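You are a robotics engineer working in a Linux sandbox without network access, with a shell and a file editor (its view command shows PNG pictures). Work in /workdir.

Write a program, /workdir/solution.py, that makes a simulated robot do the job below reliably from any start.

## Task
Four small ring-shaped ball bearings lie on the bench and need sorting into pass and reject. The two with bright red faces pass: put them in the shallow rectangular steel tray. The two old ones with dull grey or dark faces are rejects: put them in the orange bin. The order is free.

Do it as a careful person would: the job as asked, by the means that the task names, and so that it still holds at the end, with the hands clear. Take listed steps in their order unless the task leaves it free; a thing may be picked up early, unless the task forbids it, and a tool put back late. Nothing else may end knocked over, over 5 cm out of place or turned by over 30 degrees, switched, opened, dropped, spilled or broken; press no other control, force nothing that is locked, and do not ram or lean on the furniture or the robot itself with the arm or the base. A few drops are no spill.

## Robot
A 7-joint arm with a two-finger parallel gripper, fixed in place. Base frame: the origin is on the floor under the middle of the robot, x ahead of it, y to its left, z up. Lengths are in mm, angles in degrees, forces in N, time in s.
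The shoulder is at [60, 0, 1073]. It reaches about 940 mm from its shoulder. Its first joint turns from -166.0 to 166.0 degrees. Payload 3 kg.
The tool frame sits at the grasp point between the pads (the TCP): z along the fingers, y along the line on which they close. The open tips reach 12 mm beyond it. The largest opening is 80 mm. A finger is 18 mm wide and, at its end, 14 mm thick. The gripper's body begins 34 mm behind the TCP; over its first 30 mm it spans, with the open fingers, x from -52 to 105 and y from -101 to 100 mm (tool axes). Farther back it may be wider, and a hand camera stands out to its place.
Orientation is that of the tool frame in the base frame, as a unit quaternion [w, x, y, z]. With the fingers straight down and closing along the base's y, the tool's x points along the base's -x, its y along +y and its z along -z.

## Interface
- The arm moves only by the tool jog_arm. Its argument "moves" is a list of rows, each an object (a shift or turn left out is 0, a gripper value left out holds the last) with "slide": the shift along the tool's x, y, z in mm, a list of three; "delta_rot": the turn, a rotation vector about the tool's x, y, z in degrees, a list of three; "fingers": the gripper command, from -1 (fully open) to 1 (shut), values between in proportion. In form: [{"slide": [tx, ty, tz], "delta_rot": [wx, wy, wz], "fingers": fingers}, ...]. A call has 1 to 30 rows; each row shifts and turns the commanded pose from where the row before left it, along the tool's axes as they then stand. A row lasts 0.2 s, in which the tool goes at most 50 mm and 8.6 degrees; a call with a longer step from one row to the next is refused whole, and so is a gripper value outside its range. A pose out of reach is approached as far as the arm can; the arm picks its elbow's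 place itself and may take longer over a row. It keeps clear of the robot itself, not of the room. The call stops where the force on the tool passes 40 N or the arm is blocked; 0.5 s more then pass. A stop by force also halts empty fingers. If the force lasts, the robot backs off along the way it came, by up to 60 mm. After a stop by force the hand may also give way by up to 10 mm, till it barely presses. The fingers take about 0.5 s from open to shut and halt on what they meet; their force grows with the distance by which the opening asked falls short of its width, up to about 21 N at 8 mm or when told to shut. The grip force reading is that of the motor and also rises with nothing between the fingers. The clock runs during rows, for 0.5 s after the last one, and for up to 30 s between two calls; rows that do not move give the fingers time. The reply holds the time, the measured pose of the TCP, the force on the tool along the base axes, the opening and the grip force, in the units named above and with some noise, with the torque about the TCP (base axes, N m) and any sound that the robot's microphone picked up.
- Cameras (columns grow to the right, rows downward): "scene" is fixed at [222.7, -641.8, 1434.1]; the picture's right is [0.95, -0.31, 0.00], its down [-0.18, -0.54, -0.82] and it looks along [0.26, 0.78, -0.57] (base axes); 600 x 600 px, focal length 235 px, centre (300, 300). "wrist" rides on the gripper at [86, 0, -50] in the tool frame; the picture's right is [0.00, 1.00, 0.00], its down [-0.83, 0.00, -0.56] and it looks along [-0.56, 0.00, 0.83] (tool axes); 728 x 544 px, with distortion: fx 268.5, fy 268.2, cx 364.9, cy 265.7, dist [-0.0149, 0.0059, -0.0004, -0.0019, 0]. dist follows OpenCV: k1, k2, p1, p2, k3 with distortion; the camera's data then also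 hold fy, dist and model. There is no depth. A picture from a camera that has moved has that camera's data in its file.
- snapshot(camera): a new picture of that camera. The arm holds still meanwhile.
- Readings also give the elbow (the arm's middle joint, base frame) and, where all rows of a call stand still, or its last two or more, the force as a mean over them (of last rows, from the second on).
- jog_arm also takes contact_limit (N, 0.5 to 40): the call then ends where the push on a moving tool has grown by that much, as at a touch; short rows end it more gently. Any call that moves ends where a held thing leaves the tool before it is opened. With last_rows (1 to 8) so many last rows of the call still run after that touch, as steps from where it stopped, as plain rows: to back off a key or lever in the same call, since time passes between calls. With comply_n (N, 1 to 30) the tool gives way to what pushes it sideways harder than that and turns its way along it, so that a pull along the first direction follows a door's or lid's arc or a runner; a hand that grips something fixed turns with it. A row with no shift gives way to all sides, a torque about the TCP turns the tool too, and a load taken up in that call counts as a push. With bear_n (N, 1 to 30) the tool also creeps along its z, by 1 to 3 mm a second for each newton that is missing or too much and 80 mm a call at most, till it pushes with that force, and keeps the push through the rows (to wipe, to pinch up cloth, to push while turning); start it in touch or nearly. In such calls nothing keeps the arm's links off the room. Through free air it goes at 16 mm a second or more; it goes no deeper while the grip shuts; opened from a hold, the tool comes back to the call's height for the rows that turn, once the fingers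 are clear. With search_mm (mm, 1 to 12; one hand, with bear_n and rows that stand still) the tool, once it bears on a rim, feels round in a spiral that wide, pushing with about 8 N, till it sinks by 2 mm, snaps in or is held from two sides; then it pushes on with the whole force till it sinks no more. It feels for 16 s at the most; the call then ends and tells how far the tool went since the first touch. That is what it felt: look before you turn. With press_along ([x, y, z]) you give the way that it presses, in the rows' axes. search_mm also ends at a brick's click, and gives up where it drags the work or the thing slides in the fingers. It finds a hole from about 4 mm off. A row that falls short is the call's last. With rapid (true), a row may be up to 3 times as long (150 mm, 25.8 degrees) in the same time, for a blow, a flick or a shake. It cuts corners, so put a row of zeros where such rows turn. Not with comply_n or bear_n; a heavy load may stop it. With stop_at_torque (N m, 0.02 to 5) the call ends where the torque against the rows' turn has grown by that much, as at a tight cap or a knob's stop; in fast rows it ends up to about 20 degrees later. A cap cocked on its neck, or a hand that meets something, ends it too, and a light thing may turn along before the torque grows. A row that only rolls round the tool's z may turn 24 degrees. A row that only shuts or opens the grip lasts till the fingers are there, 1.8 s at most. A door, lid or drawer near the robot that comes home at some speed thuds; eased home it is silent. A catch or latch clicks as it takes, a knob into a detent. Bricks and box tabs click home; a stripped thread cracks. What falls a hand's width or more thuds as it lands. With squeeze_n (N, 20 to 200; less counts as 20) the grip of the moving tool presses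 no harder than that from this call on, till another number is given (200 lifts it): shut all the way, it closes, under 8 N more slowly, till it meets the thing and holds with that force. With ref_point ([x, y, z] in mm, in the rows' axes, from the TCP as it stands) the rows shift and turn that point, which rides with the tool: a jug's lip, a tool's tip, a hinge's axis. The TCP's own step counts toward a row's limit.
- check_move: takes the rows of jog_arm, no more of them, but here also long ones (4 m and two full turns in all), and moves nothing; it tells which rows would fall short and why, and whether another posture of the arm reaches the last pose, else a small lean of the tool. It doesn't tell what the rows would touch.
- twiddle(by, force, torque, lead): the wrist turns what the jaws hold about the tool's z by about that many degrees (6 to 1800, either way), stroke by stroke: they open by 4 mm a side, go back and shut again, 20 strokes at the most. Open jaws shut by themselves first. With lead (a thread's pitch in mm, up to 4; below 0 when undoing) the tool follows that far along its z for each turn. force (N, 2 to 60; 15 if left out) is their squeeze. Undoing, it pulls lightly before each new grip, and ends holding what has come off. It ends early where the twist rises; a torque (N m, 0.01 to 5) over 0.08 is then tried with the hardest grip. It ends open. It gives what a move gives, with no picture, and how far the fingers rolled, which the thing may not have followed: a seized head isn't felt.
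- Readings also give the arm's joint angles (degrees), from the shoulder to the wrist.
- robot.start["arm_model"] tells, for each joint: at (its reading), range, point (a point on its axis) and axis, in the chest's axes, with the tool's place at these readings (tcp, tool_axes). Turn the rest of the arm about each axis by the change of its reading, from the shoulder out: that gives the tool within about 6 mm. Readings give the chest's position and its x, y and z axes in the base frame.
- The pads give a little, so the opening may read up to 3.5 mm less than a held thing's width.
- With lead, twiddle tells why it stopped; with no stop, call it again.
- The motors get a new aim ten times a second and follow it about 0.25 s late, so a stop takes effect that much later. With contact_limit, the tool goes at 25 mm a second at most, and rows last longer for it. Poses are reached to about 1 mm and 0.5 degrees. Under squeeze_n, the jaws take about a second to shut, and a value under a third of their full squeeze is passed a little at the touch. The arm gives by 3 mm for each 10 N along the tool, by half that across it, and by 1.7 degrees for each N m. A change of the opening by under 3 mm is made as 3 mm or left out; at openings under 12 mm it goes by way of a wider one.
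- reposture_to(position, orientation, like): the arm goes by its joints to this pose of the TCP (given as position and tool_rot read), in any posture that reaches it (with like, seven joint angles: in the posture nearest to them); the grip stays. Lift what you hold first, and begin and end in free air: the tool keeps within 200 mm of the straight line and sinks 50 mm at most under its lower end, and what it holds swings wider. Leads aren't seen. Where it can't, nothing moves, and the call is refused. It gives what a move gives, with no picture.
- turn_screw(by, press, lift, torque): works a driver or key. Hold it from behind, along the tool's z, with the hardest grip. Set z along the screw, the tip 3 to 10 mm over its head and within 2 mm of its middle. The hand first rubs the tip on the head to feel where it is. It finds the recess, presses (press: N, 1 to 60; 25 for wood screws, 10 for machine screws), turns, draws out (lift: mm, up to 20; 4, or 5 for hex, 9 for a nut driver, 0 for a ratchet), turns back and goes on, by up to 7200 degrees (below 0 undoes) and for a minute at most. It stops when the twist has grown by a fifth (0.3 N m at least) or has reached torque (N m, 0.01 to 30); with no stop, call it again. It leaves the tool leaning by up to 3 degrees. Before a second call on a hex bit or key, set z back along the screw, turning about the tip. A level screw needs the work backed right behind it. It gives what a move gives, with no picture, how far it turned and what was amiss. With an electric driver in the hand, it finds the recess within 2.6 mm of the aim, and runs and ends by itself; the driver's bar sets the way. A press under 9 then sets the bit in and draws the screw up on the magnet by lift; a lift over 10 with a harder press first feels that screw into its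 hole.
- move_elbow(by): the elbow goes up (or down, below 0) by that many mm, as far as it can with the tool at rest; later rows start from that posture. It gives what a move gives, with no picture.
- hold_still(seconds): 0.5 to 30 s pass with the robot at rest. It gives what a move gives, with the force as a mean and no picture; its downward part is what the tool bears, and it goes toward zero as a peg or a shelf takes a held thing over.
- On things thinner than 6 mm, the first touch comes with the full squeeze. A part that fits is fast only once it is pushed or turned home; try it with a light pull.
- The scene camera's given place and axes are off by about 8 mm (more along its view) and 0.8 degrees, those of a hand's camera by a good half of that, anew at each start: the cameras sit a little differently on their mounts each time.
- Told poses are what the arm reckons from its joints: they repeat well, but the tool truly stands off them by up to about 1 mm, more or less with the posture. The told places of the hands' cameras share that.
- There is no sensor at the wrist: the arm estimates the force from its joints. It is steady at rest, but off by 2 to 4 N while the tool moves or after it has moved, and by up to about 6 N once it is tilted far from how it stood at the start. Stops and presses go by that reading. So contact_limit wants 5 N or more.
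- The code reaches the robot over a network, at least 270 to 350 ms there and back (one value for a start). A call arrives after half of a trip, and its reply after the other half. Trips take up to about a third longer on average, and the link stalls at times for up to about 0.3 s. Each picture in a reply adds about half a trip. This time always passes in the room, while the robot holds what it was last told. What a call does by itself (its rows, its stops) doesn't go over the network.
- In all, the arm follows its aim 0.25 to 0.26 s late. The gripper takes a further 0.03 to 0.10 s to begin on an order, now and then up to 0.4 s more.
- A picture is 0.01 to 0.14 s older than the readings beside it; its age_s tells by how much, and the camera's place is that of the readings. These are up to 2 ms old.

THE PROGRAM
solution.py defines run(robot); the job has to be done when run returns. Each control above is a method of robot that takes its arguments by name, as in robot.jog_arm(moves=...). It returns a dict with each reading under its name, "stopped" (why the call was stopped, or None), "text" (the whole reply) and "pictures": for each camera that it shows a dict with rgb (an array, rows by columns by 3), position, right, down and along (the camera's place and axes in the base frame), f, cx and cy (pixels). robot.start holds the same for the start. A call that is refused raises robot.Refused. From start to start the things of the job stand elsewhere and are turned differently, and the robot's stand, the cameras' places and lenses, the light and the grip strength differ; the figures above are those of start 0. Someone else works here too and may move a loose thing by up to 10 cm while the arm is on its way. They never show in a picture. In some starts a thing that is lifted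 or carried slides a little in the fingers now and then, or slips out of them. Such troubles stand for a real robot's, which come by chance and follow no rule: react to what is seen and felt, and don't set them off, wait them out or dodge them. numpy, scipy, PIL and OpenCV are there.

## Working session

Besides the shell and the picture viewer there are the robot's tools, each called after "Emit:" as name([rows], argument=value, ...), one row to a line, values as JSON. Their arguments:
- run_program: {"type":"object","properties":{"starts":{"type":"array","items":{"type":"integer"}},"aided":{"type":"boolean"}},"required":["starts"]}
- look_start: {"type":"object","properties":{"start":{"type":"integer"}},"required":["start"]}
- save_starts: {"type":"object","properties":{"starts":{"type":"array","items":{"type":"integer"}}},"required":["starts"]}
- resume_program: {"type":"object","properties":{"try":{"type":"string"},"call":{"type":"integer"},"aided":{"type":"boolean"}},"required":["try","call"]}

Start 0 reads:
time_s: 0.0
position: [407.4, 225.7, 1180.1]
tool_rot: [0.0, 0.0, 1.0, 0.0]
force: [0.0, 0.0, 0.0]
wrist_torque: [0.0, 0.0, 0.0]
width: 80.1
finger_force: 0.1
joint angles: [30.1, -26.4, 2.4, 129.4, 1.1, 77.0, 32.0]
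elbow: [0.9, -31.1, 1392.9]
chest position: [0.0, -0.1, 1073.1]
chest axes: [[1.0, -0.0002, 0.0], [0.0002, 1.0, 0.0], [0.0, 0.0, 1.0]]
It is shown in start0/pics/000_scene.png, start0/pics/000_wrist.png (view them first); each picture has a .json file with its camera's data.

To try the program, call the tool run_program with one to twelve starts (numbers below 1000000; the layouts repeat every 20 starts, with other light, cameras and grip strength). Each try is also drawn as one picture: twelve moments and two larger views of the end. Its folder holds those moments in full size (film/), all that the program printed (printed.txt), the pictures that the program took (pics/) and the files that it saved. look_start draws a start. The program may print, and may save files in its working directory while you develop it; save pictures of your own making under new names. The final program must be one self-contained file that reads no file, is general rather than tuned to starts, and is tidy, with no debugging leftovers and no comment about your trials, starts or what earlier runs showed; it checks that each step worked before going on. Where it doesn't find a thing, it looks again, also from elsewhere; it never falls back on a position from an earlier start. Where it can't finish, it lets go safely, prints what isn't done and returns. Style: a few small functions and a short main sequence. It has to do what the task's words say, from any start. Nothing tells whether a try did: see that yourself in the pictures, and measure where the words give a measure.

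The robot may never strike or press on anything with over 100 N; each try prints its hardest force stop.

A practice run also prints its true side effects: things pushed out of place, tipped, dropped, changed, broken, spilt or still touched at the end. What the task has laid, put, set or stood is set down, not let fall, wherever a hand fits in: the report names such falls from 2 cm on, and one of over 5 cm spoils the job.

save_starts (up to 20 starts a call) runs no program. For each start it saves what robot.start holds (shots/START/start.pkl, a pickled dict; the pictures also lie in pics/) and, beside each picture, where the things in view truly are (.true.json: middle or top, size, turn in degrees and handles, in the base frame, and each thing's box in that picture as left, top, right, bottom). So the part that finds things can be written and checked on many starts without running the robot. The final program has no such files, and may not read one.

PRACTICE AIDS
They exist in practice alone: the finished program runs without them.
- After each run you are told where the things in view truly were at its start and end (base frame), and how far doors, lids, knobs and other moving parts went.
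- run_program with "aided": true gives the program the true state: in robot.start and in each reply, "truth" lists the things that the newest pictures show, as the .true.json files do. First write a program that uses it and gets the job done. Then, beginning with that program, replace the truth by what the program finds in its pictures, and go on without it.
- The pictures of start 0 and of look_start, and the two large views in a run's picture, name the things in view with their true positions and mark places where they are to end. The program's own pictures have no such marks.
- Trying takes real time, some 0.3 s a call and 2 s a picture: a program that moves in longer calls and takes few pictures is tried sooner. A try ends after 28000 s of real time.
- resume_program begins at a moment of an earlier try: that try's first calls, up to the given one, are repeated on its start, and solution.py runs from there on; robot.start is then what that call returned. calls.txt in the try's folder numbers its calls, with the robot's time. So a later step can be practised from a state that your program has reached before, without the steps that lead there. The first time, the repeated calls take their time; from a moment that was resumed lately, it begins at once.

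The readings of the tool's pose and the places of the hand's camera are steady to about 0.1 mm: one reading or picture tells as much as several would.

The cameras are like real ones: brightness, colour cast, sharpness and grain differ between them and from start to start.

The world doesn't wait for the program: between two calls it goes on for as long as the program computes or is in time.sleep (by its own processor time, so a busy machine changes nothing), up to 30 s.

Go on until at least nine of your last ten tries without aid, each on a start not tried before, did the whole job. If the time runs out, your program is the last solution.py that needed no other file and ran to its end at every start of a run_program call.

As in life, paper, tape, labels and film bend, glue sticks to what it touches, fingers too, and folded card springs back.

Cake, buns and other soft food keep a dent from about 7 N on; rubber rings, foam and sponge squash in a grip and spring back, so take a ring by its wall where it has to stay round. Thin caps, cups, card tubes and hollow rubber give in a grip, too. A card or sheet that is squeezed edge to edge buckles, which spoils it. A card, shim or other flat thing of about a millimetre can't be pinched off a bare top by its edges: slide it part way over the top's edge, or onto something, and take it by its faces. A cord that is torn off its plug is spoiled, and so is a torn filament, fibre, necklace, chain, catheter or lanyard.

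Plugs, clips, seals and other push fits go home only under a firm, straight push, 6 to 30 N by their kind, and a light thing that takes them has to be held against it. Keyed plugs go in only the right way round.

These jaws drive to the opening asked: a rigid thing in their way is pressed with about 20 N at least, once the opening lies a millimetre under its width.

```bash
cd /workdir; ls -laR . | head -50; cat start0/pics/*.json
```

```text
.:
total 16
drwxr-xr-x  4 agent agent 4096 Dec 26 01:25 .
drwxr-xr-x 22 root  root  4096 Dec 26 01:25 ..
drwxr-xr-x  2 agent agent 4096 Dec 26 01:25 pics
drwxr-xr-x  3 agent agent 4096 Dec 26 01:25 start0

./pics:
total 8
drwxr-xr-x 2 agent agent 4096 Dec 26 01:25 .
drwxr-xr-x 4 agent agent 4096 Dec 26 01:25 ..

./start0:
total 12
drwxr-xr-x 3 agent agent 4096 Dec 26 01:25 .
drwxr-xr-x 4 agent agent 4096 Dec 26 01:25 ..
drwxr-xr-x 2 agent agent 4096 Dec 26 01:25 pics

./start0/pics:
total 1132
drwxr-xr-x 2 agent agent   4096 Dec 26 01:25 .
drwxr-xr-x 3 agent agent   4096 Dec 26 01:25 ..
-rw-r--r-- 1 agent agent    196 Jan  1  1970 000_scene.json
-rw-r--r-- 1 agent agent 531774 Jan  1  1970 000_scene.png
-rw-r--r-- 1 agent agent    273 Jan  1  1970 000_wrist.json
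-rw-r--r-- 1 agent agent 608240 Jan  1  1970 000_wrist.png
{"position": [222.7, -641.8, 1434.1], "right": [0.9498, -0.3127, 0.0], "down": [-0.1779, -0.5402, -0.8225], "along": [0.2572, 0.7813, -0.5687], "f": 235.4, "cx": 300.0, "cy": 300.0, "age_s": 0.03}{"position": [321.3, 225.4, 1230.6], "right": [-0.0008, 1.0, 0.0005], "down": [0.8273, 0.0004, 0.5617], "along": [0.5617, 0.0008, -0.8273], "f": 268.5, "cx": 364.9, "cy": 265.7, "fy": 268.2, "dist": [-0.0149, 0.0059, -0.0004, -0.0019, 0], "model": "radial", "age_s": 0.049}
```

View /workdir/start0/pics/000_scene.png

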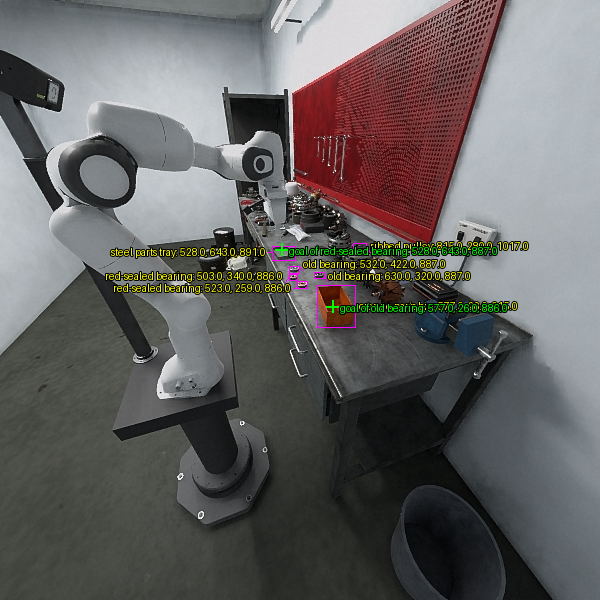

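View /workdir/start0/pics/000_wrist.png

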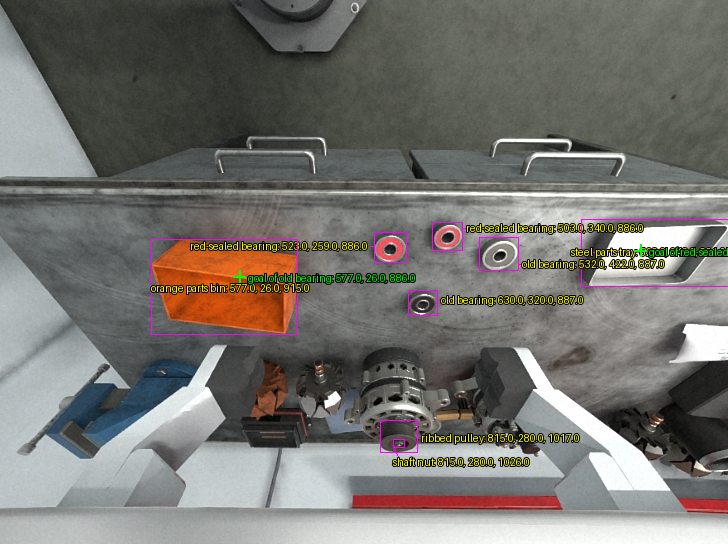

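Emit:
save_starts(starts=[0,1,2,3,4,5,6,7,8,9,10,11,12,13,14,15,16,17,18,19])

```text
shots/0: start.pkl, pics/000_scene.true.json, pics/000_wrist.true.json
shots/1: start.pkl, pics/000_scene.true.json, pics/000_wrist.true.json
shots/2: start.pkl, pics/000_scene.true.json, pics/000_wrist.true.json
shots/3: start.pkl, pics/000_scene.true.json, pics/000_wrist.true.json
shots/4: start.pkl, pics/000_scene.true.json, pics/000_wrist.true.json
shots/5: start.pkl, pics/000_scene.true.json, pics/000_wrist.true.json
shots/6: start.pkl, pics/000_scene.true.json, pics/000_wrist.true.json
shots/7: start.pkl, pics/000_scene.true.json, pics/000_wrist.true.json
shots/8: start.pkl, pics/000_scene.true.json, pics/000_wrist.true.json
shots/9: start.pkl, pics/000_scene.true.json, pics/000_wrist.true.json
shots/10: start.pkl, pics/000_scene.true.json, pics/000_wrist.true.json
shots/11: start.pkl, pics/000_scene.true.json, pics/000_wrist.true.json
shots/12: start.pkl, pics/000_scene.true.json, pics/000_wrist.true.json
shots/13: start.pkl, pics/000_scene.true.json, pics/000_wrist.true.json
shots/14: start.pkl, pics/000_scene.true.json, pics/000_wrist.true.json
shots/15: start.pkl, pics/000_scene.true.json, pics/000_wrist.true.json
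shots/16: start.pkl, pics/000_scene.true.json, pics/000_wrist.true.json
shots/17: start.pkl, pics/000_scene.true.json, pics/000_wrist.true.json
shots/18: start.pkl, pics/000_scene.true.json, pics/000_wrist.true.json
shots/19: start.pkl, pics/000_scene.true.json, pics/000_wrist.true.json
```

```bash
cd /workdir; ls -R shots | head -30; nproc; python3 -c "import cv2, scipy, numpy; print(cv2.__version__, scipy.__version__, numpy.__version__)"; python3 --version
```

```text
shots:
0
1
10
11
12
13
14
15
16
17
18
19
2
3
4
5
6
7
8
9

shots/0:
pics
start.pkl

shots/0/pics:
000_scene.json
000_scene.png
000_scene.true.json
2
4.12.0 1.16.1 2.3.5
Python 3.13.15
```

```bash
cd /workdir; cat shots/0/pics/000_wrist.true.json; echo; cat shots/0/pics/000_scene.true.json; echo; python3 -c "
import pickle
d=pickle.load(open('shots/0/start.pkl','rb'))
for k,v in d.items():
    if k=='pictures':
        for c,p in v.items(): print(c,{a:(b if a!='rgb' else b.shape) for a,b in p.items()})
    else: print(k,repr(v))
"
```

```text
{"time_s": 0.0, "things": [{"name": "red-sealed bearing", "centre": [503.0, 340.0, 886.0], "size": [40.0, 40.0, 13.0], "yaw": 45.0, "tilt": 0, "foot_top_z": [880.0, 893.0], "box": [432, 222, 462, 250]}, {"name": "steel parts tray", "centre": [528.0, 643.0, 891.0], "size": [150.0, 100.0, 22.0], "yaw": 93.0, "tilt": 0, "foot_top_z": [880.0, 902.0], "box": [581, 219, 730, 286]}, {"name": "red-sealed bearing", "centre": [523.0, 259.0, 886.0], "size": [46.0, 46.0, 13.0], "yaw": 88.0, "tilt": 0, "foot_top_z": [880.0, 893.0], "box": [374, 232, 406, 262]}, {"name": "old bearing", "centre": [630.0, 320.0, 887.0], "size": [47.0, 47.0, 14.0], "yaw": -90.0, "tilt": 0, "foot_top_z": [880.0, 894.0], "box": [408, 290, 437, 315]}, {"name": "orange parts bin", "centre": [577.0, 26.0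, 915.0], "size": [170.0, 100.0, 70.0], "yaw": -99.0, "tilt": 0, "foot_top_z": [880.0, 950.0], "box": [151, 239, 297, 334]}, {"name": "old bearing", "centre": [532.0, 422.0, 887.0], "size": [51.0, 51.0, 14.0], "yaw": -51.0, "tilt": 0, "foot_top_z": [880.0, 894.0], "box": [479, 237, 518, 270]}, {"name": "shaft nut", "centre": [815.0, 280.0, 1026.0], "size": [17.0, 17.0, 9.0], "yaw": -70.0, "tilt": 0, "foot_top_z": [1021.0, 1030.0], "box": [393, 439, 404, 447]}, {"name": "ribbed pulley", "centre": [815.0, 280.0, 1017.0], "size": [60.0, 60.0, 24.0], "yaw": -70.0, "tilt": 0, "foot_top_z": [1005.0, 1029.0], "box": [380, 420, 417, 452]}]}
{"time_s": 0.0, "things": [{"name": "red-sealed bearing", "centre": [503.0, 340.0, 886.0], "size": [40.0, 40.0, 13.0], "yaw": 45.0, "tilt": 0, "foot_top_z": [880.0, 893.0], "box": [289, 274, 297, 280]}, {"name": "steel parts tray", "centre": [528.0, 643.0, 891.0], "size": [150.0, 100.0, 22.0], "yaw": 93.0, "tilt": 0, "foot_top_z": [880.0, 902.0], "box": [272, 246, 295, 260]}, {"name": "red-sealed bearing", "centre": [523.0, 259.0, 886.0], "size": [46.0, 46.0, 13.0], "yaw": 88.0, "tilt": 0, "foot_top_z": [880.0, 893.0], "box": [297, 281, 307, 288]}, {"name": "old bearing", "centre": [630.0, 320.0, 887.0], "size": [47.0, 47.0, 14.0], "yaw": -90.0, "tilt": 0, "foot_top_z": [880.0, 894.0], "box": [314, 272, 324, 278]}, {"name": "orange parts bin", "centre": [577.0, 26.0, 915.0], "size": [170.0, 100.0, 70.0], "yaw": -99.0, "tilt": 0, "foot_top_z": [880.0, 950.0], "box": [317, 285, 355, 327]}, {"name": "old bearing", "centre": [532.0, 422.0, 887.0], "size": [51.0, 51.0, 14.0], "yaw": -51.0, "tilt": 0, "foot_top_z": [880.0, 894.0], "box": [289, 266, 299, 273]}, {"name": "shaft nut", "centre": [815.0, 280.0, 1026.0], "size": [17.0, 17.0, 9.0], "yaw":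 -70.0, "tilt": 0, "foot_top_z": [1021.0, 1030.0]}, {"name": "ribbed pulley", "centre": [815.0, 280.0, 1017.0], "size": [60.0, 60.0, 24.0], "yaw": -70.0, "tilt": 0, "foot_top_z": [1005.0, 1029.0], "box": [353, 243, 366, 253]}]}
stopped None
text 'time_s: 0.0\nposition: [407.4, 225.7, 1180.1]\ntool_rot: [0.0, 0.0, 1.0, 0.0]\nforce: [0.0, 0.0, 0.0]\nwrist_torque: [0.0, 0.0, 0.0]\nwidth: 80.1\nfinger_force: 0.1\njoint angles: [30.1, -26.4, 2.4, 129.4, 1.1, 77.0, 32.0]\nelbow: [0.9, -31.1, 1392.9]\nchest position: [0.0, -0.1, 1073.1]\nchest axes: [[1.0, -0.0002, 0.0], [0.0002, 1.0, 0.0], [0.0, 0.0, 1.0]]'
time_s 0.0
position [407.4, 225.7, 1180.1]
tool_rot [0.0, 0.0, 1.0, 0.0]
force [0.0, 0.0, 0.0]
wrist_torque [0.0, 0.0, 0.0]
width 80.1
finger_force 0.1
joint angles [30.1, -26.4, 2.4, 129.4, 1.1, 77.0, 32.0]
elbow [0.9, -31.1, 1392.9]
chest position [0.0, -0.1, 1073.1]
chest axes [[1.0, -0.0002, 0.0], [0.0002, 1.0, 0.0], [0.0, 0.0, 1.0]]
scene {'position': array([ 222.7, -641.8, 1434.1]), 'right': array([ 0.9498, -0.3127,  0.    ]), 'down': array([-0.1779, -0.5402, -0.8225]), 'along': array([ 0.2572,  0.7813, -0.5687]), 'f': 235.4, 'cx': 300.0, 'cy': 300.0, 'age_s': 0.03, 'rgb': (600, 600, 3)}
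wrist {'position': array([ 321.3,  225.4, 1230.6]), 'right': array([-8.e-04,  1.e+00,  5.e-04]), 'down': array([8.273e-01, 4.000e-04, 5.617e-01]), 'along': array([ 5.617e-01,  8.000e-04, -8.273e-01]), 'f': 268.5, 'cx': 364.9, 'cy': 265.7, 'fy': 268.2, 'dist': array([-0.0149,  0.0059, -0.0004, -0.0019,  0.    ]), 'model': 'radial', 'age_s': 0.049, 'rgb': (544, 728, 3)}
arm_model {'at': [30.14, -26.41, 2.38, 129.37, 1.09, 77.0, 32.03], 'range': [[-164.0, 164.0], [-99.0, 99.0], [-164.0, 164.0], [6.0, 174.0], [-164.0, 164.0], [-33.0, 179.0], [-209.0, 119.0]], 'point': [[60.0, 0.0, 0.0], [60.0, 0.0, 0.0], [-61.5, -70.6, 283.0], [0.6, -30.5, 319.7], [332.7, 179.1, 313.8], [332.7, 179.1, 313.8], [407.3, 225.8, 206.9]], 'axis': [[0.0, 0.0, 1.0], [-0.5022, 0.8648, 0.0], [-0.3846, -0.2234, 0.8956], [-0.5339, 0.8454, -0.0184], [0.8261, 0.5168, -0.2245], [-0.5304, 0.8478, 0.0], [0.0003, 0.0002, -1.0]], 'slides': [False, False, False, False, False, False, False], 'tcp': [407.4, 225.8, 106.9], 'tool_axes': [[-1.0, 0.0, -0.0003], [0.0, 1.0, 0.0002], [0.0003, 0.0002, -1.0]]}
```

```bash
cd /workdir; python3 -c "
import pickle,json,numpy as np,cv2
ims=[]
for s in range(20):
    d=pickle.load(open(f'shots/{s}/start.pkl','rb'))
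    print(s,d['position'],d['tool_rot'], d['pictures']['scene']['position'], d['pictures']['scene']['f'], d['pictures']['wrist']['f'])
    t=json.load(open(f'shots/{s}/pics/000_wrist.true.json'))
    ims.append(d['pictures']['wrist']['rgb'][:,:,::-1].copy())
    cv2.putText(ims[-1],str(s),(10,30),0,1,(0,255,255),2)
import os
os.makedirs('dev',exist_ok=True)
for k in range(5):
    a=ims[4*k:4*k+4]
    cv2.imwrite(f'dev/m{k}.png',np.vstack([np.hstack(a[:2]),np.hstack(a[2:])]))
"
```

```text
0 [407.4, 225.7, 1180.1] [0.0, 0.0, 1.0, 0.0] [ 222.7 -641.8 1434.1] 235.4 268.5
1 [29.8, 490.8, 1266.6] [-0.001, 0.0, 1.0, 0.002] [ 218.9  646.9 1590.1] 286.5 268.5
2 [286.9, 339.3, 1235.4] [0.0, 0.0, 1.0, 0.0] [  54.9  501.  1430.8] 201.1 268.5
3 [340.5, 310.8, 1251.9] [0.0, -0.001, 1.0, 0.0] [  54.6  498.7 1590.7] 201.1 268.5
4 [85.5, 461.0, 1225.2] [0.0, 0.0, 1.0, 0.0] [ 401.6 -640.2 1596.5] 295.3 268.5
5 [536.1, 24.0, 1244.2] [0.0, 0.0, 1.0, 0.0] [  53.9 -641.2 1595.8] 303.3 268.5
6 [-107.3, 473.8, 1182.3] [-0.001, -0.001, 1.0, 0.001] [ 399.6 -639.9 1437.2] 306.8 268.5
7 [364.9, 149.6, 1218.6] [0.001, -0.001, 1.0, 0.001] [  54.   498.5 1590.4] 252.9 268.5
8 [69.0, 486.7, 1168.6] [0.0, -0.001, 1.0, 0.0] [ 399.1 -642.  1593.3] 311.4 268.5
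9 [-78.1, 461.5, 1234.8] [-0.001, 0.0, 1.0, 0.0] [ 219.4  646.2 1590.2] 267.6 268.5
10 [48.1, 438.0, 1198.7] [0.0, -0.001, 1.0, 0.0] [ 399.8 -640.9 1594.8] 229.3 268.5
11 [312.3, 418.0, 1251.6] [0.0, -0.001, 1.0, 0.0] [  54.2  648.5 1590.5] 221.7 268.5
12 [359.0, 323.6, 1263.0] [0.0, 0.0, 1.0, 0.0] [  57.7  494.8 1435.2] 225.0 268.5
13 [-37.8, 432.6, 1270.5] [0.0, 0.0, 1.0, 0.0] [ 395.1  646.8 1591.4] 249.0 268.5
14 [341.5, 371.7, 1224.7] [-0.001, 0.0, 1.0, 0.001] [  52.   497.1 1590.2] 202.8 268.5
15 [235.4, 399.1, 1172.9] [0.0, -0.001, 1.0, -0.001] [ 396.8  645.8 1431. ] 250.8 268.5
16 [470.9, 5.7, 1162.1] [-0.001, 0.0, 1.0, 0.0] [  56.2 -493.5 1434.6] 270.2 268.5
17 [356.1, 182.0, 1190.0] [0.0, -0.002, 1.0, 0.0] [  53.2  497.3 1590.4] 243.6 268.5
18 [306.4, 396.8, 1261.7] [0.0, 0.0, 1.0, 0.0] [  52.6  499.8 1589.9] 237.0 268.5
19 [84.6, 368.4, 1232.6] [0.0, 0.0, 1.0, 0.0] [ 395.   646.6 1591.4] 293.1 268.5
```

View /workdir/dev/m0.png

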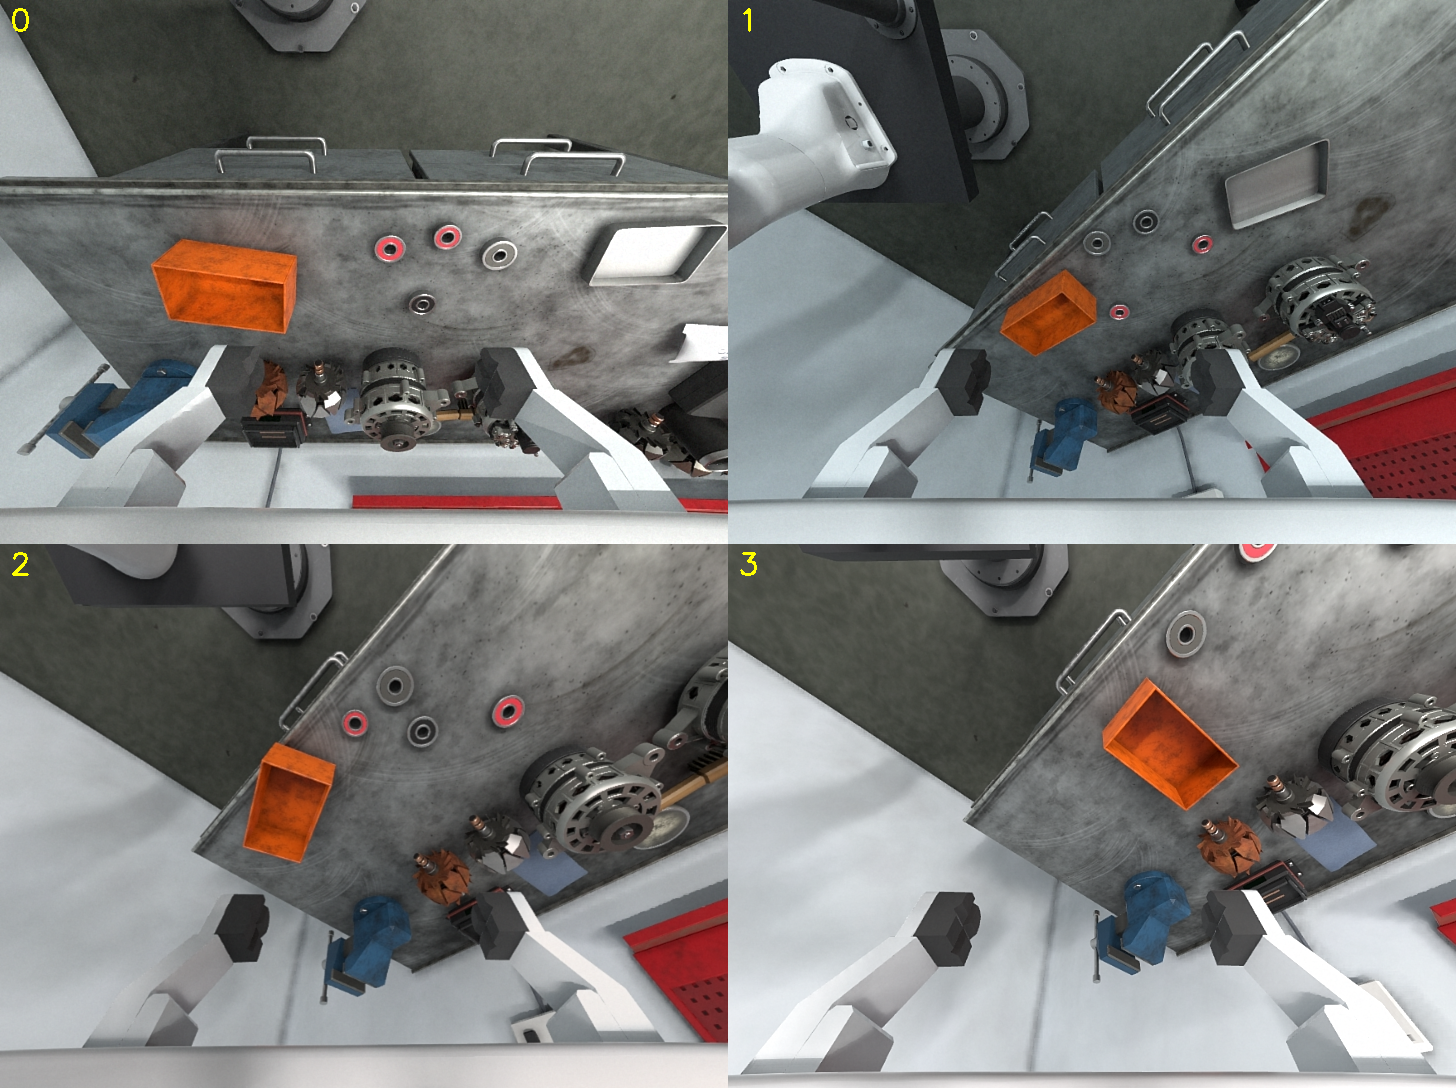

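View /workdir/dev/m1.png

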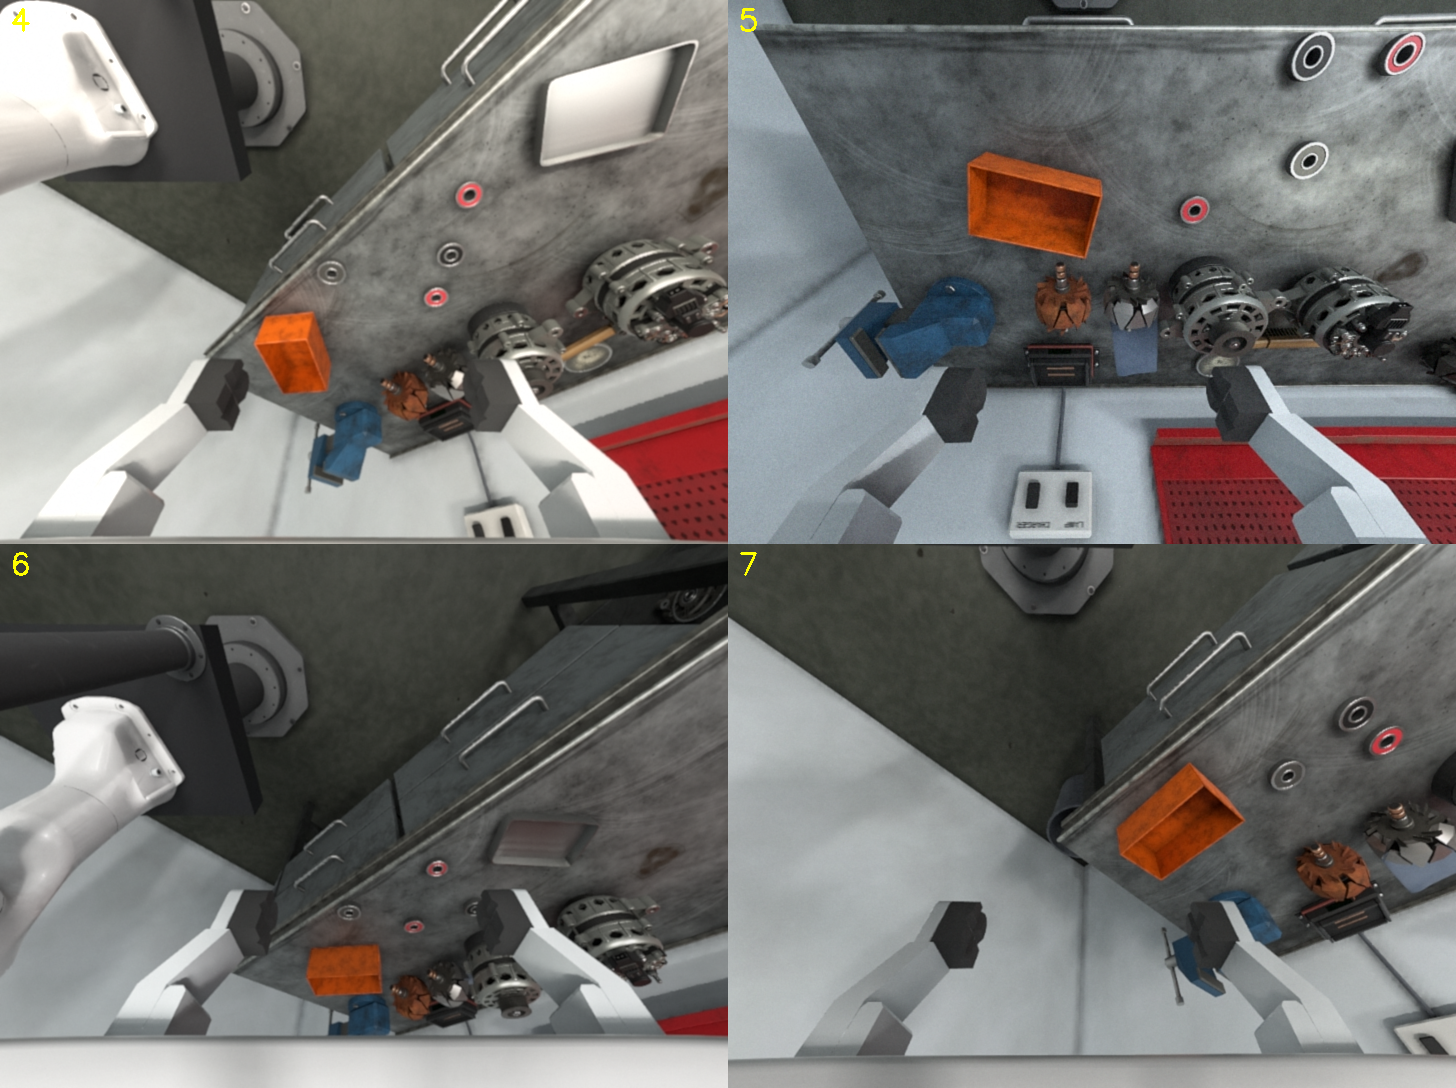

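```bash
cd /workdir; python3 -c "
import pickle,json,numpy as np,cv2
for s in range(20):
    d=pickle.load(open(f'shots/{s}/start.pkl','rb'))
    T={}
    for c in ['scene','wrist']:
        for t in json.load(open(f'shots/{s}/pics/000_{c}.true.json'))['things']:
            T[(t['name'],tuple(t['centre']))]=t
    print(s,d['position'],d['joint angles'],d['chest position'])
    for k in sorted(T):
        t=T[k]
        if 'nut' in k[0]: continue
        print('    ',t['name'],t['centre'],t['size'],t['yaw'],t['tilt'],t['foot_top_z'])
"
```

```text
0 [407.4, 225.7, 1180.1] [30.1, -26.4, 2.4, 129.4, 1.1, 77.0, 32.0] [0.0, -0.1, 1073.1]
     old bearing [532.0, 422.0, 887.0] [51.0, 51.0, 14.0] -51.0 0 [880.0, 894.0]
     old bearing [630.0, 320.0, 887.0] [47.0, 47.0, 14.0] -90.0 0 [880.0, 894.0]
     orange parts bin [577.0, 26.0, 915.0] [170.0, 100.0, 70.0] -99.0 0 [880.0, 950.0]
     red-sealed bearing [503.0, 340.0, 886.0] [40.0, 40.0, 13.0] 45.0 0 [880.0, 893.0]
     red-sealed bearing [523.0, 259.0, 886.0] [46.0, 46.0, 13.0] 88.0 0 [880.0, 893.0]
     ribbed pulley [815.0, 280.0, 1017.0] [60.0, 60.0, 24.0] -70.0 0 [1005.0, 1029.0]
     steel parts tray [528.0, 643.0, 891.0] [150.0, 100.0, 22.0] 93.0 0 [880.0, 902.0]
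1 [29.8, 490.8, 1266.6] [43.2, -16.6, 42.3, 102.5, 11.1, 89.7, 84.3] [0.2, -0.2, 1073.1]
     old bearing [140.0, 586.0, 887.0] [47.0, 47.0, 14.0] 82.0 0 [880.0, 894.0]
     old bearing [182.0, 501.0, 887.0] [51.0, 51.0, 14.0] 160.0 0 [880.0, 894.0]
     orange parts bin [339.0, 403.0, 915.0] [170.0, 100.0, 70.0] 129.0 0 [880.0, 950.0]
     red-sealed bearing [184.0, 695.0, 886.0] [40.0, 40.0, 13.0] 28.0 0 [880.0, 893.0]
     red-sealed bearing [355.0, 552.0, 886.0] [46.0, 46.0, 13.0] -47.0 0 [880.0, 893.0]
     steel parts tray [76.0, 785.0, 891.0] [150.0, 100.0, 22.0] 114.0 0 [880.0, 902.0]
2 [286.9, 339.3, 1235.4] [50.9, -27.0, 4.1, 121.6, 1.9, 85.3, 54.4] [0.0, 0.1, 1073.0]
     bright rotor [511.0, 568.0, 929.0] [98.0, 98.0, 150.0] -45.0 90 [875.0, 982.0]
     old bearing [264.0, 380.0, 887.0] [51.0, 51.0, 14.0] 51.0 0 [880.0, 894.0]
     old bearing [327.0, 424.0, 887.0] [47.0, 47.0, 14.0] -72.0 0 [880.0, 894.0]
     orange parts bin [443.0, 211.0, 915.0] [170.0, 100.0, 70.0] 157.0 0 [880.0, 950.0]
     red-sealed bearing [298.0, 545.0, 886.0] [46.0, 46.0, 13.0] 79.0 0 [880.0, 893.0]
     red-sealed bearing [314.0, 324.0, 886.0] [40.0, 40.0, 13.0] -135.0 0 [880.0, 893.0]
     ribbed pulley [414.0, 668.0, 1017.0] [60.0, 60.0, 24.0] -25.0 0 [1005.0, 1029.0]
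     steel parts tray [-12.0, 829.0, 891.0] [150.0, 100.0, 22.0] 2.0 0 [880.0, 902.0]
3 [340.5, 310.8, 1251.9] [42.9, -24.7, 3.9, 117.3, 1.6, 87.4, 46.3] [-0.1, -0.0, 1072.9]
     old bearing [168.0, 663.0, 887.0] [47.0, 47.0, 14.0] -156.0 0 [880.0, 894.0]
     old bearing [272.0, 430.0, 887.0] [51.0, 51.0, 14.0] -135.0 0 [880.0, 894.0]
     orange parts bin [414.0, 421.0, 915.0] [170.0, 100.0, 70.0] 51.0 0 [880.0, 950.0]
     red-sealed bearing [128.0, 602.0, 886.0] [40.0, 40.0, 13.0] 10.0 0 [880.0, 893.0]
     red-sealed bearing [180.0, 494.0, 886.0] [46.0, 46.0, 13.0] -79.0 0 [880.0, 893.0]
     steel parts tray [19.0, 759.0, 891.0] [150.0, 100.0, 22.0] 139.0 0 [880.0, 902.0]
4 [85.5, 461.0, 1225.2] [68.2, -18.5, 15.7, 115.0, 4.9, 82.9, 82.4] [0.0, 0.0, 1072.9]
     old bearing [239.0, 607.0, 887.0] [47.0, 47.0, 14.0] 133.0 0 [880.0, 894.0]
     old bearing [277.0, 404.0, 887.0] [51.0, 51.0, 14.0] -30.0 0 [880.0, 894.0]
     orange parts bin [472.0, 321.0, 915.0] [170.0, 100.0, 70.0] 8.0 0 [880.0, 950.0]
     red-sealed bearing [136.0, 615.0, 886.0] [40.0, 40.0, 13.0] -140.0 0 [880.0, 893.0]
     red-sealed bearing [333.0, 596.0, 886.0] [46.0, 46.0, 13.0] 162.0 0 [880.0, 893.0]
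     steel parts tray [27.0, 758.0, 891.0] [150.0, 100.0, 22.0] -76.0 0 [880.0, 902.0]
5 [536.1, 24.0, 1244.2] [0.6, -14.7, 2.0, 109.3, 0.5, 85.5, 2.5] [-0.1, 0.1, 1072.8]
     bright rotor [763.0, 90.0, 929.0] [98.0, 98.0, 150.0] -90.0 90 [875.0, 982.0]
     old bearing [421.0, 283.0, 887.0] [47.0, 47.0, 14.0] 48.0 0 [880.0, 894.0]
     old bearing [538.0, 331.0, 887.0] [51.0, 51.0, 14.0] 79.0 0 [880.0, 894.0]
     orange parts bin [597.0, -59.0, 915.0] [170.0, 100.0, 70.0] -104.0 0 [880.0, 950.0]
     pulley-up alternator [765.0, 230.0, 956.0] [200.0, 135.0, 152.0] -70.0 0 [880.0, 1032.0]
     red-sealed bearing [419.0, 390.0, 886.0] [40.0, 40.0, 13.0] 17.0 0 [880.0, 893.0]
     red-sealed bearing [613.0, 183.0, 886.0] [46.0, 46.0, 13.0] 137.0 0 [880.0, 893.0]
     ribbed pulley [765.0, 230.0, 1017.0] [60.0, 60.0, 24.0] -70.0 0 [1005.0, 1029.0]
     rusty rotor [763.0, -30.0, 929.0] [98.0, 98.0, 150.0] -90.0 90 [875.0, 982.0]
     steel parts tray [549.0, 617.0, 891.0] [150.0, 100.0, 22.0] 33.0 0 [880.0, 902.0]
6 [-107.3, 473.8, 1182.3] [67.3, -14.1, 37.8, 114.3, 8.9, 77.0, 102.3] [0.3, 0.1, 1072.9]
     old bearing [297.0, 701.0, 887.0] [47.0, 47.0, 14.0] 0.0 0 [880.0, 894.0]
     old bearing [308.0, 434.0, 887.0] [51.0, 51.0, 14.0] 32.0 0 [880.0, 894.0]
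     orange parts bin [515.0, 421.0, 915.0] [170.0, 100.0, 70.0] 96.0 0 [880.0, 950.0]
     red-sealed bearing [175.0, 601.0, 886.0] [40.0, 40.0, 13.0] 66.0 0 [880.0, 893.0]
     red-sealed bearing [363.0, 578.0, 886.0] [46.0, 46.0, 13.0] -121.0 0 [880.0, 893.0]
     steel parts tray [107.0, 767.0, 891.0] [150.0, 100.0, 22.0] 86.0 0 [880.0, 902.0]
7 [364.9, 149.6, 1218.6] [19.5, -39.7, 4.7, 133.4, 3.0, 86.1, 22.8] [-0.2, -0.1, 1073.1]
     old bearing [367.0, 521.0, 887.0] [47.0, 47.0, 14.0] -114.0 0 [880.0, 894.0]
     old bearing [462.0, 462.0, 887.0] [51.0, 51.0, 14.0] -77.0 0 [880.0, 894.0]
     orange parts bin [543.0, 290.0, 915.0] [170.0, 100.0, 70.0] 141.0 0 [880.0, 950.0]
     red-sealed bearing [105.0, 653.0, 886.0] [40.0, 40.0, 13.0] -163.0 0 [880.0, 893.0]
     red-sealed bearing [405.0, 588.0, 886.0] [46.0, 46.0, 13.0] -24.0 0 [880.0, 893.0]
     steel parts tray [117.0, 804.0, 891.0] [150.0, 100.0, 22.0] -135.0 0 [880.0, 902.0]
8 [69.0, 486.7, 1168.6] [64.0, -14.7, 22.4, 119.0, 5.7, 74.7, 84.2] [-0.1, 0.1, 1073.1]
     old bearing [194.0, 871.0, 887.0] [47.0, 47.0, 14.0] 50.0 0 [880.0, 894.0]
     old bearing [339.0, 445.0, 887.0] [51.0, 51.0, 14.0] -39.0 0 [880.0, 894.0]
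     orange parts bin [503.0, 398.0, 915.0] [170.0, 100.0, 70.0] 78.0 0 [880.0, 950.0]
     red-sealed bearing [111.0, 643.0, 886.0] [40.0, 40.0, 13.0] 122.0 0 [880.0, 893.0]
     red-sealed bearing [292.0, 622.0, 886.0] [46.0, 46.0, 13.0] 111.0 0 [880.0, 893.0]
     steel parts tray [0.0, 788.0, 891.0] [150.0, 100.0, 22.0] -33.0 0 [880.0, 902.0]
9 [-78.1, 461.5, 1234.8] [77.9, -15.7, 24.6, 110.0, 6.6, 84.4, 101.1] [0.1, 0.2, 1072.9]
     old bearing [75.0, 576.0, 887.0] [47.0, 47.0, 14.0] -129.0 0 [880.0, 894.0]
     old bearing [228.0, 371.0, 887.0] [51.0, 51.0, 14.0] -85.0 0 [880.0, 894.0]
     orange parts bin [503.0, 270.0, 915.0] [170.0, 100.0, 70.0] -106.0 0 [880.0, 950.0]
     red-sealed bearing [99.0, 511.0, 886.0] [40.0, 40.0, 13.0] -30.0 0 [880.0, 893.0]
     red-sealed bearing [307.0, 562.0, 886.0] [46.0, 46.0, 13.0] 84.0 0 [880.0, 893.0]
     steel parts tray [11.0, 690.0, 891.0] [150.0, 100.0, 22.0] 116.0 0 [880.0, 902.0]
10 [48.1, 438.0, 1198.7] [65.0, -24.1, 21.9, 122.8, 8.9, 79.9, 83.5] [-0.1, -0.0, 1073.1]
     old bearing [99.0, 578.0, 887.0] [47.0, 47.0, 14.0] 176.0 0 [880.0, 894.0]
     old bearing [214.0, 466.0, 887.0] [51.0, 51.0, 14.0] 160.0 0 [880.0, 894.0]
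     orange parts bin [366.0, 345.0, 915.0] [170.0, 100.0, 70.0] -49.0 0 [880.0, 950.0]
     red-sealed bearing [291.0, 632.0, 886.0] [40.0, 40.0, 13.0] -12.0 0 [880.0, 893.0]
     red-sealed bearing [477.0, 485.0, 886.0] [46.0, 46.0, 13.0] -5.0 0 [880.0, 893.0]
     steel parts tray [-19.0, 838.0, 891.0] [150.0, 100.0, 22.0] 123.0 0 [880.0, 902.0]
11 [312.3, 418.0, 1251.6] [56.4, -12.5, 2.2, 106.0, 0.5, 86.6, 58.4] [-0.0, -0.0, 1073.0]
     old bearing [185.0, 870.0, 887.0] [47.0, 47.0, 14.0] -146.0 0 [880.0, 894.0]
     old bearing [292.0, 559.0, 887.0] [51.0, 51.0, 14.0] 177.0 0 [880.0, 894.0]
     orange parts bin [427.0, 431.0, 915.0] [170.0, 100.0, 70.0] 50.0 0 [880.0, 950.0]
     red-sealed bearing [210.0, 721.0, 886.0] [46.0, 46.0, 13.0] 174.0 0 [880.0, 893.0]
     red-sealed bearing [291.0, 435.0, 886.0] [40.0, 40.0, 13.0] 51.0 0 [880.0, 893.0]
     ribbed pulley [449.0, 774.0, 1017.0] [60.0, 60.0, 24.0] -25.0 0 [1005.0, 1029.0]
     steel parts tray [-23.0, 880.0, 891.0] [150.0, 100.0, 22.0] 160.0 0 [880.0, 902.0]
12 [359.0, 323.6, 1263.0] [43.5, -20.5, 3.0, 112.0, 1.0, 88.5, 46.3] [0.0, -0.1, 1073.0]
     old bearing [530.0, 186.0, 887.0] [51.0, 51.0, 14.0] 94.0 0 [880.0, 894.0]
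     old bearing [680.0, 320.0, 887.0] [47.0, 47.0, 14.0] -90.0 0 [880.0, 894.0]
     orange parts bin [632.0, 26.0, 915.0] [170.0, 100.0, 70.0] -46.0 0 [880.0, 950.0]
     red-sealed bearing [647.0, 402.0, 886.0] [46.0, 46.0, 13.0] -140.0 0 [880.0, 893.0]
     red-sealed bearing [720.0, 158.0, 886.0] [40.0, 40.0, 13.0] -83.0 0 [880.0, 893.0]
     steel parts tray [699.0, 556.0, 891.0] [150.0, 100.0, 22.0] -8.0 0 [880.0, 902.0]
13 [-37.8, 432.6, 1270.5] [73.7, -21.9, 22.9, 110.1, 8.3, 90.2, 95.1] [-0.0, -0.0, 1072.9]
     old bearing [295.0, 412.0, 887.0] [51.0, 51.0, 14.0] -82.0 0 [880.0, 894.0]
     old bearing [311.0, 620.0, 887.0] [47.0, 47.0, 14.0] 20.0 0 [880.0, 894.0]
     orange parts bin [472.0, 372.0, 915.0] [170.0, 100.0, 70.0] -126.0 0 [880.0, 950.0]
     red-sealed bearing [107.0, 583.0, 886.0] [40.0, 40.0, 13.0] -21.0 0 [880.0, 893.0]
     red-sealed bearing [363.0, 549.0, 886.0] [46.0, 46.0, 13.0] 27.0 0 [880.0, 893.0]
     steel parts tray [5.0, 826.0, 891.0] [150.0, 100.0, 22.0] 176.0 0 [880.0, 902.0]
14 [341.5, 371.7, 1224.7] [50.5, -17.0, 2.0, 114.4, 0.7, 82.6, 52.3] [0.1, -0.0, 1073.0]
     old bearing [206.0, 570.0, 887.0] [51.0, 51.0, 14.0] 129.0 0 [880.0, 894.0]
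     old bearing [332.0, 588.0, 887.0] [47.0, 47.0, 14.0] -81.0 0 [880.0, 894.0]
     orange parts bin [461.0, 473.0, 915.0] [170.0, 100.0, 70.0] -56.0 0 [880.0, 950.0]
     red-sealed bearing [145.0, 605.0, 886.0] [40.0, 40.0, 13.0] 73.0 0 [880.0, 893.0]
     red-sealed bearing [322.0, 458.0, 886.0] [46.0, 46.0, 13.0] -110.0 0 [880.0, 893.0]
     steel parts tray [77.0, 762.0, 891.0] [150.0, 100.0, 22.0] -21.0 0 [880.0, 902.0]
15 [235.4, 399.1, 1172.9] [80.6, -23.0, -12.2, 126.9, -4.9, 75.7, 70.5] [0.1, 0.1, 1072.8]
     old bearing [320.0, 472.0, 887.0] [51.0, 51.0, 14.0] 4.0 0 [880.0, 894.0]
     old bearing [443.0, 494.0, 887.0] [47.0, 47.0, 14.0] -113.0 0 [880.0, 894.0]
     orange parts bin [499.0, 338.0, 915.0] [170.0, 100.0, 70.0] 81.0 0 [880.0, 950.0]
     red-sealed bearing [114.0, 655.0, 886.0] [40.0, 40.0, 13.0] -63.0 0 [880.0, 893.0]
     red-sealed bearing [384.0, 593.0, 886.0] [46.0, 46.0, 13.0] 144.0 0 [880.0, 893.0]
     ribbed pulley [484.0, 739.0, 1017.0] [60.0, 60.0, 24.0] -25.0 0 [1005.0, 1029.0]
     steel parts tray [164.0, 783.0, 891.0] [150.0, 100.0, 22.0] 91.0 0 [880.0, 902.0]
16 [470.9, 5.7, 1162.1] [0.9, -26.8, -0.1, 132.3, -0.1, 74.6, 0.9] [-0.1, 0.0, 1073.1]
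     bright rotor [763.0, 140.0, 929.0] [98.0, 98.0, 150.0] -90.0 90 [875.0, 982.0]
     old bearing [459.0, 384.0, 887.0] [51.0, 51.0, 14.0] 178.0 0 [880.0, 894.0]
     old bearing [613.0, 199.0, 887.0] [47.0, 47.0, 14.0] 165.0 0 [880.0, 894.0]
     orange parts bin [569.0, 55.0, 915.0] [170.0, 100.0, 70.0] -148.0 0 [880.0, 950.0]
     red-sealed bearing [502.0, 248.0, 886.0] [46.0, 46.0, 13.0] 68.0 0 [880.0, 893.0]
     red-sealed bearing [530.0, 375.0, 886.0] [40.0, 40.0, 13.0] -22.0 0 [880.0, 893.0]
     ribbed pulley [765.0, 280.0, 1017.0] [60.0, 60.0, 24.0] -70.0 0 [1005.0, 1029.0]
     rusty rotor [763.0, 20.0, 929.0] [98.0, 98.0, 150.0] -90.0 90 [875.0, 982.0]
     steel parts tray [468.0, 592.0, 891.0] [150.0, 100.0, 22.0] -2.0 0 [880.0, 902.0]Traceback (most recent call last):
  File "<string>", line 13, in <module>
    print('    ',t['name'],t['centre'],t['size'],t['yaw'],t['tilt'],t['foot_top_z'])
                                       ~^^^^^^^^
KeyError: 'size'
```

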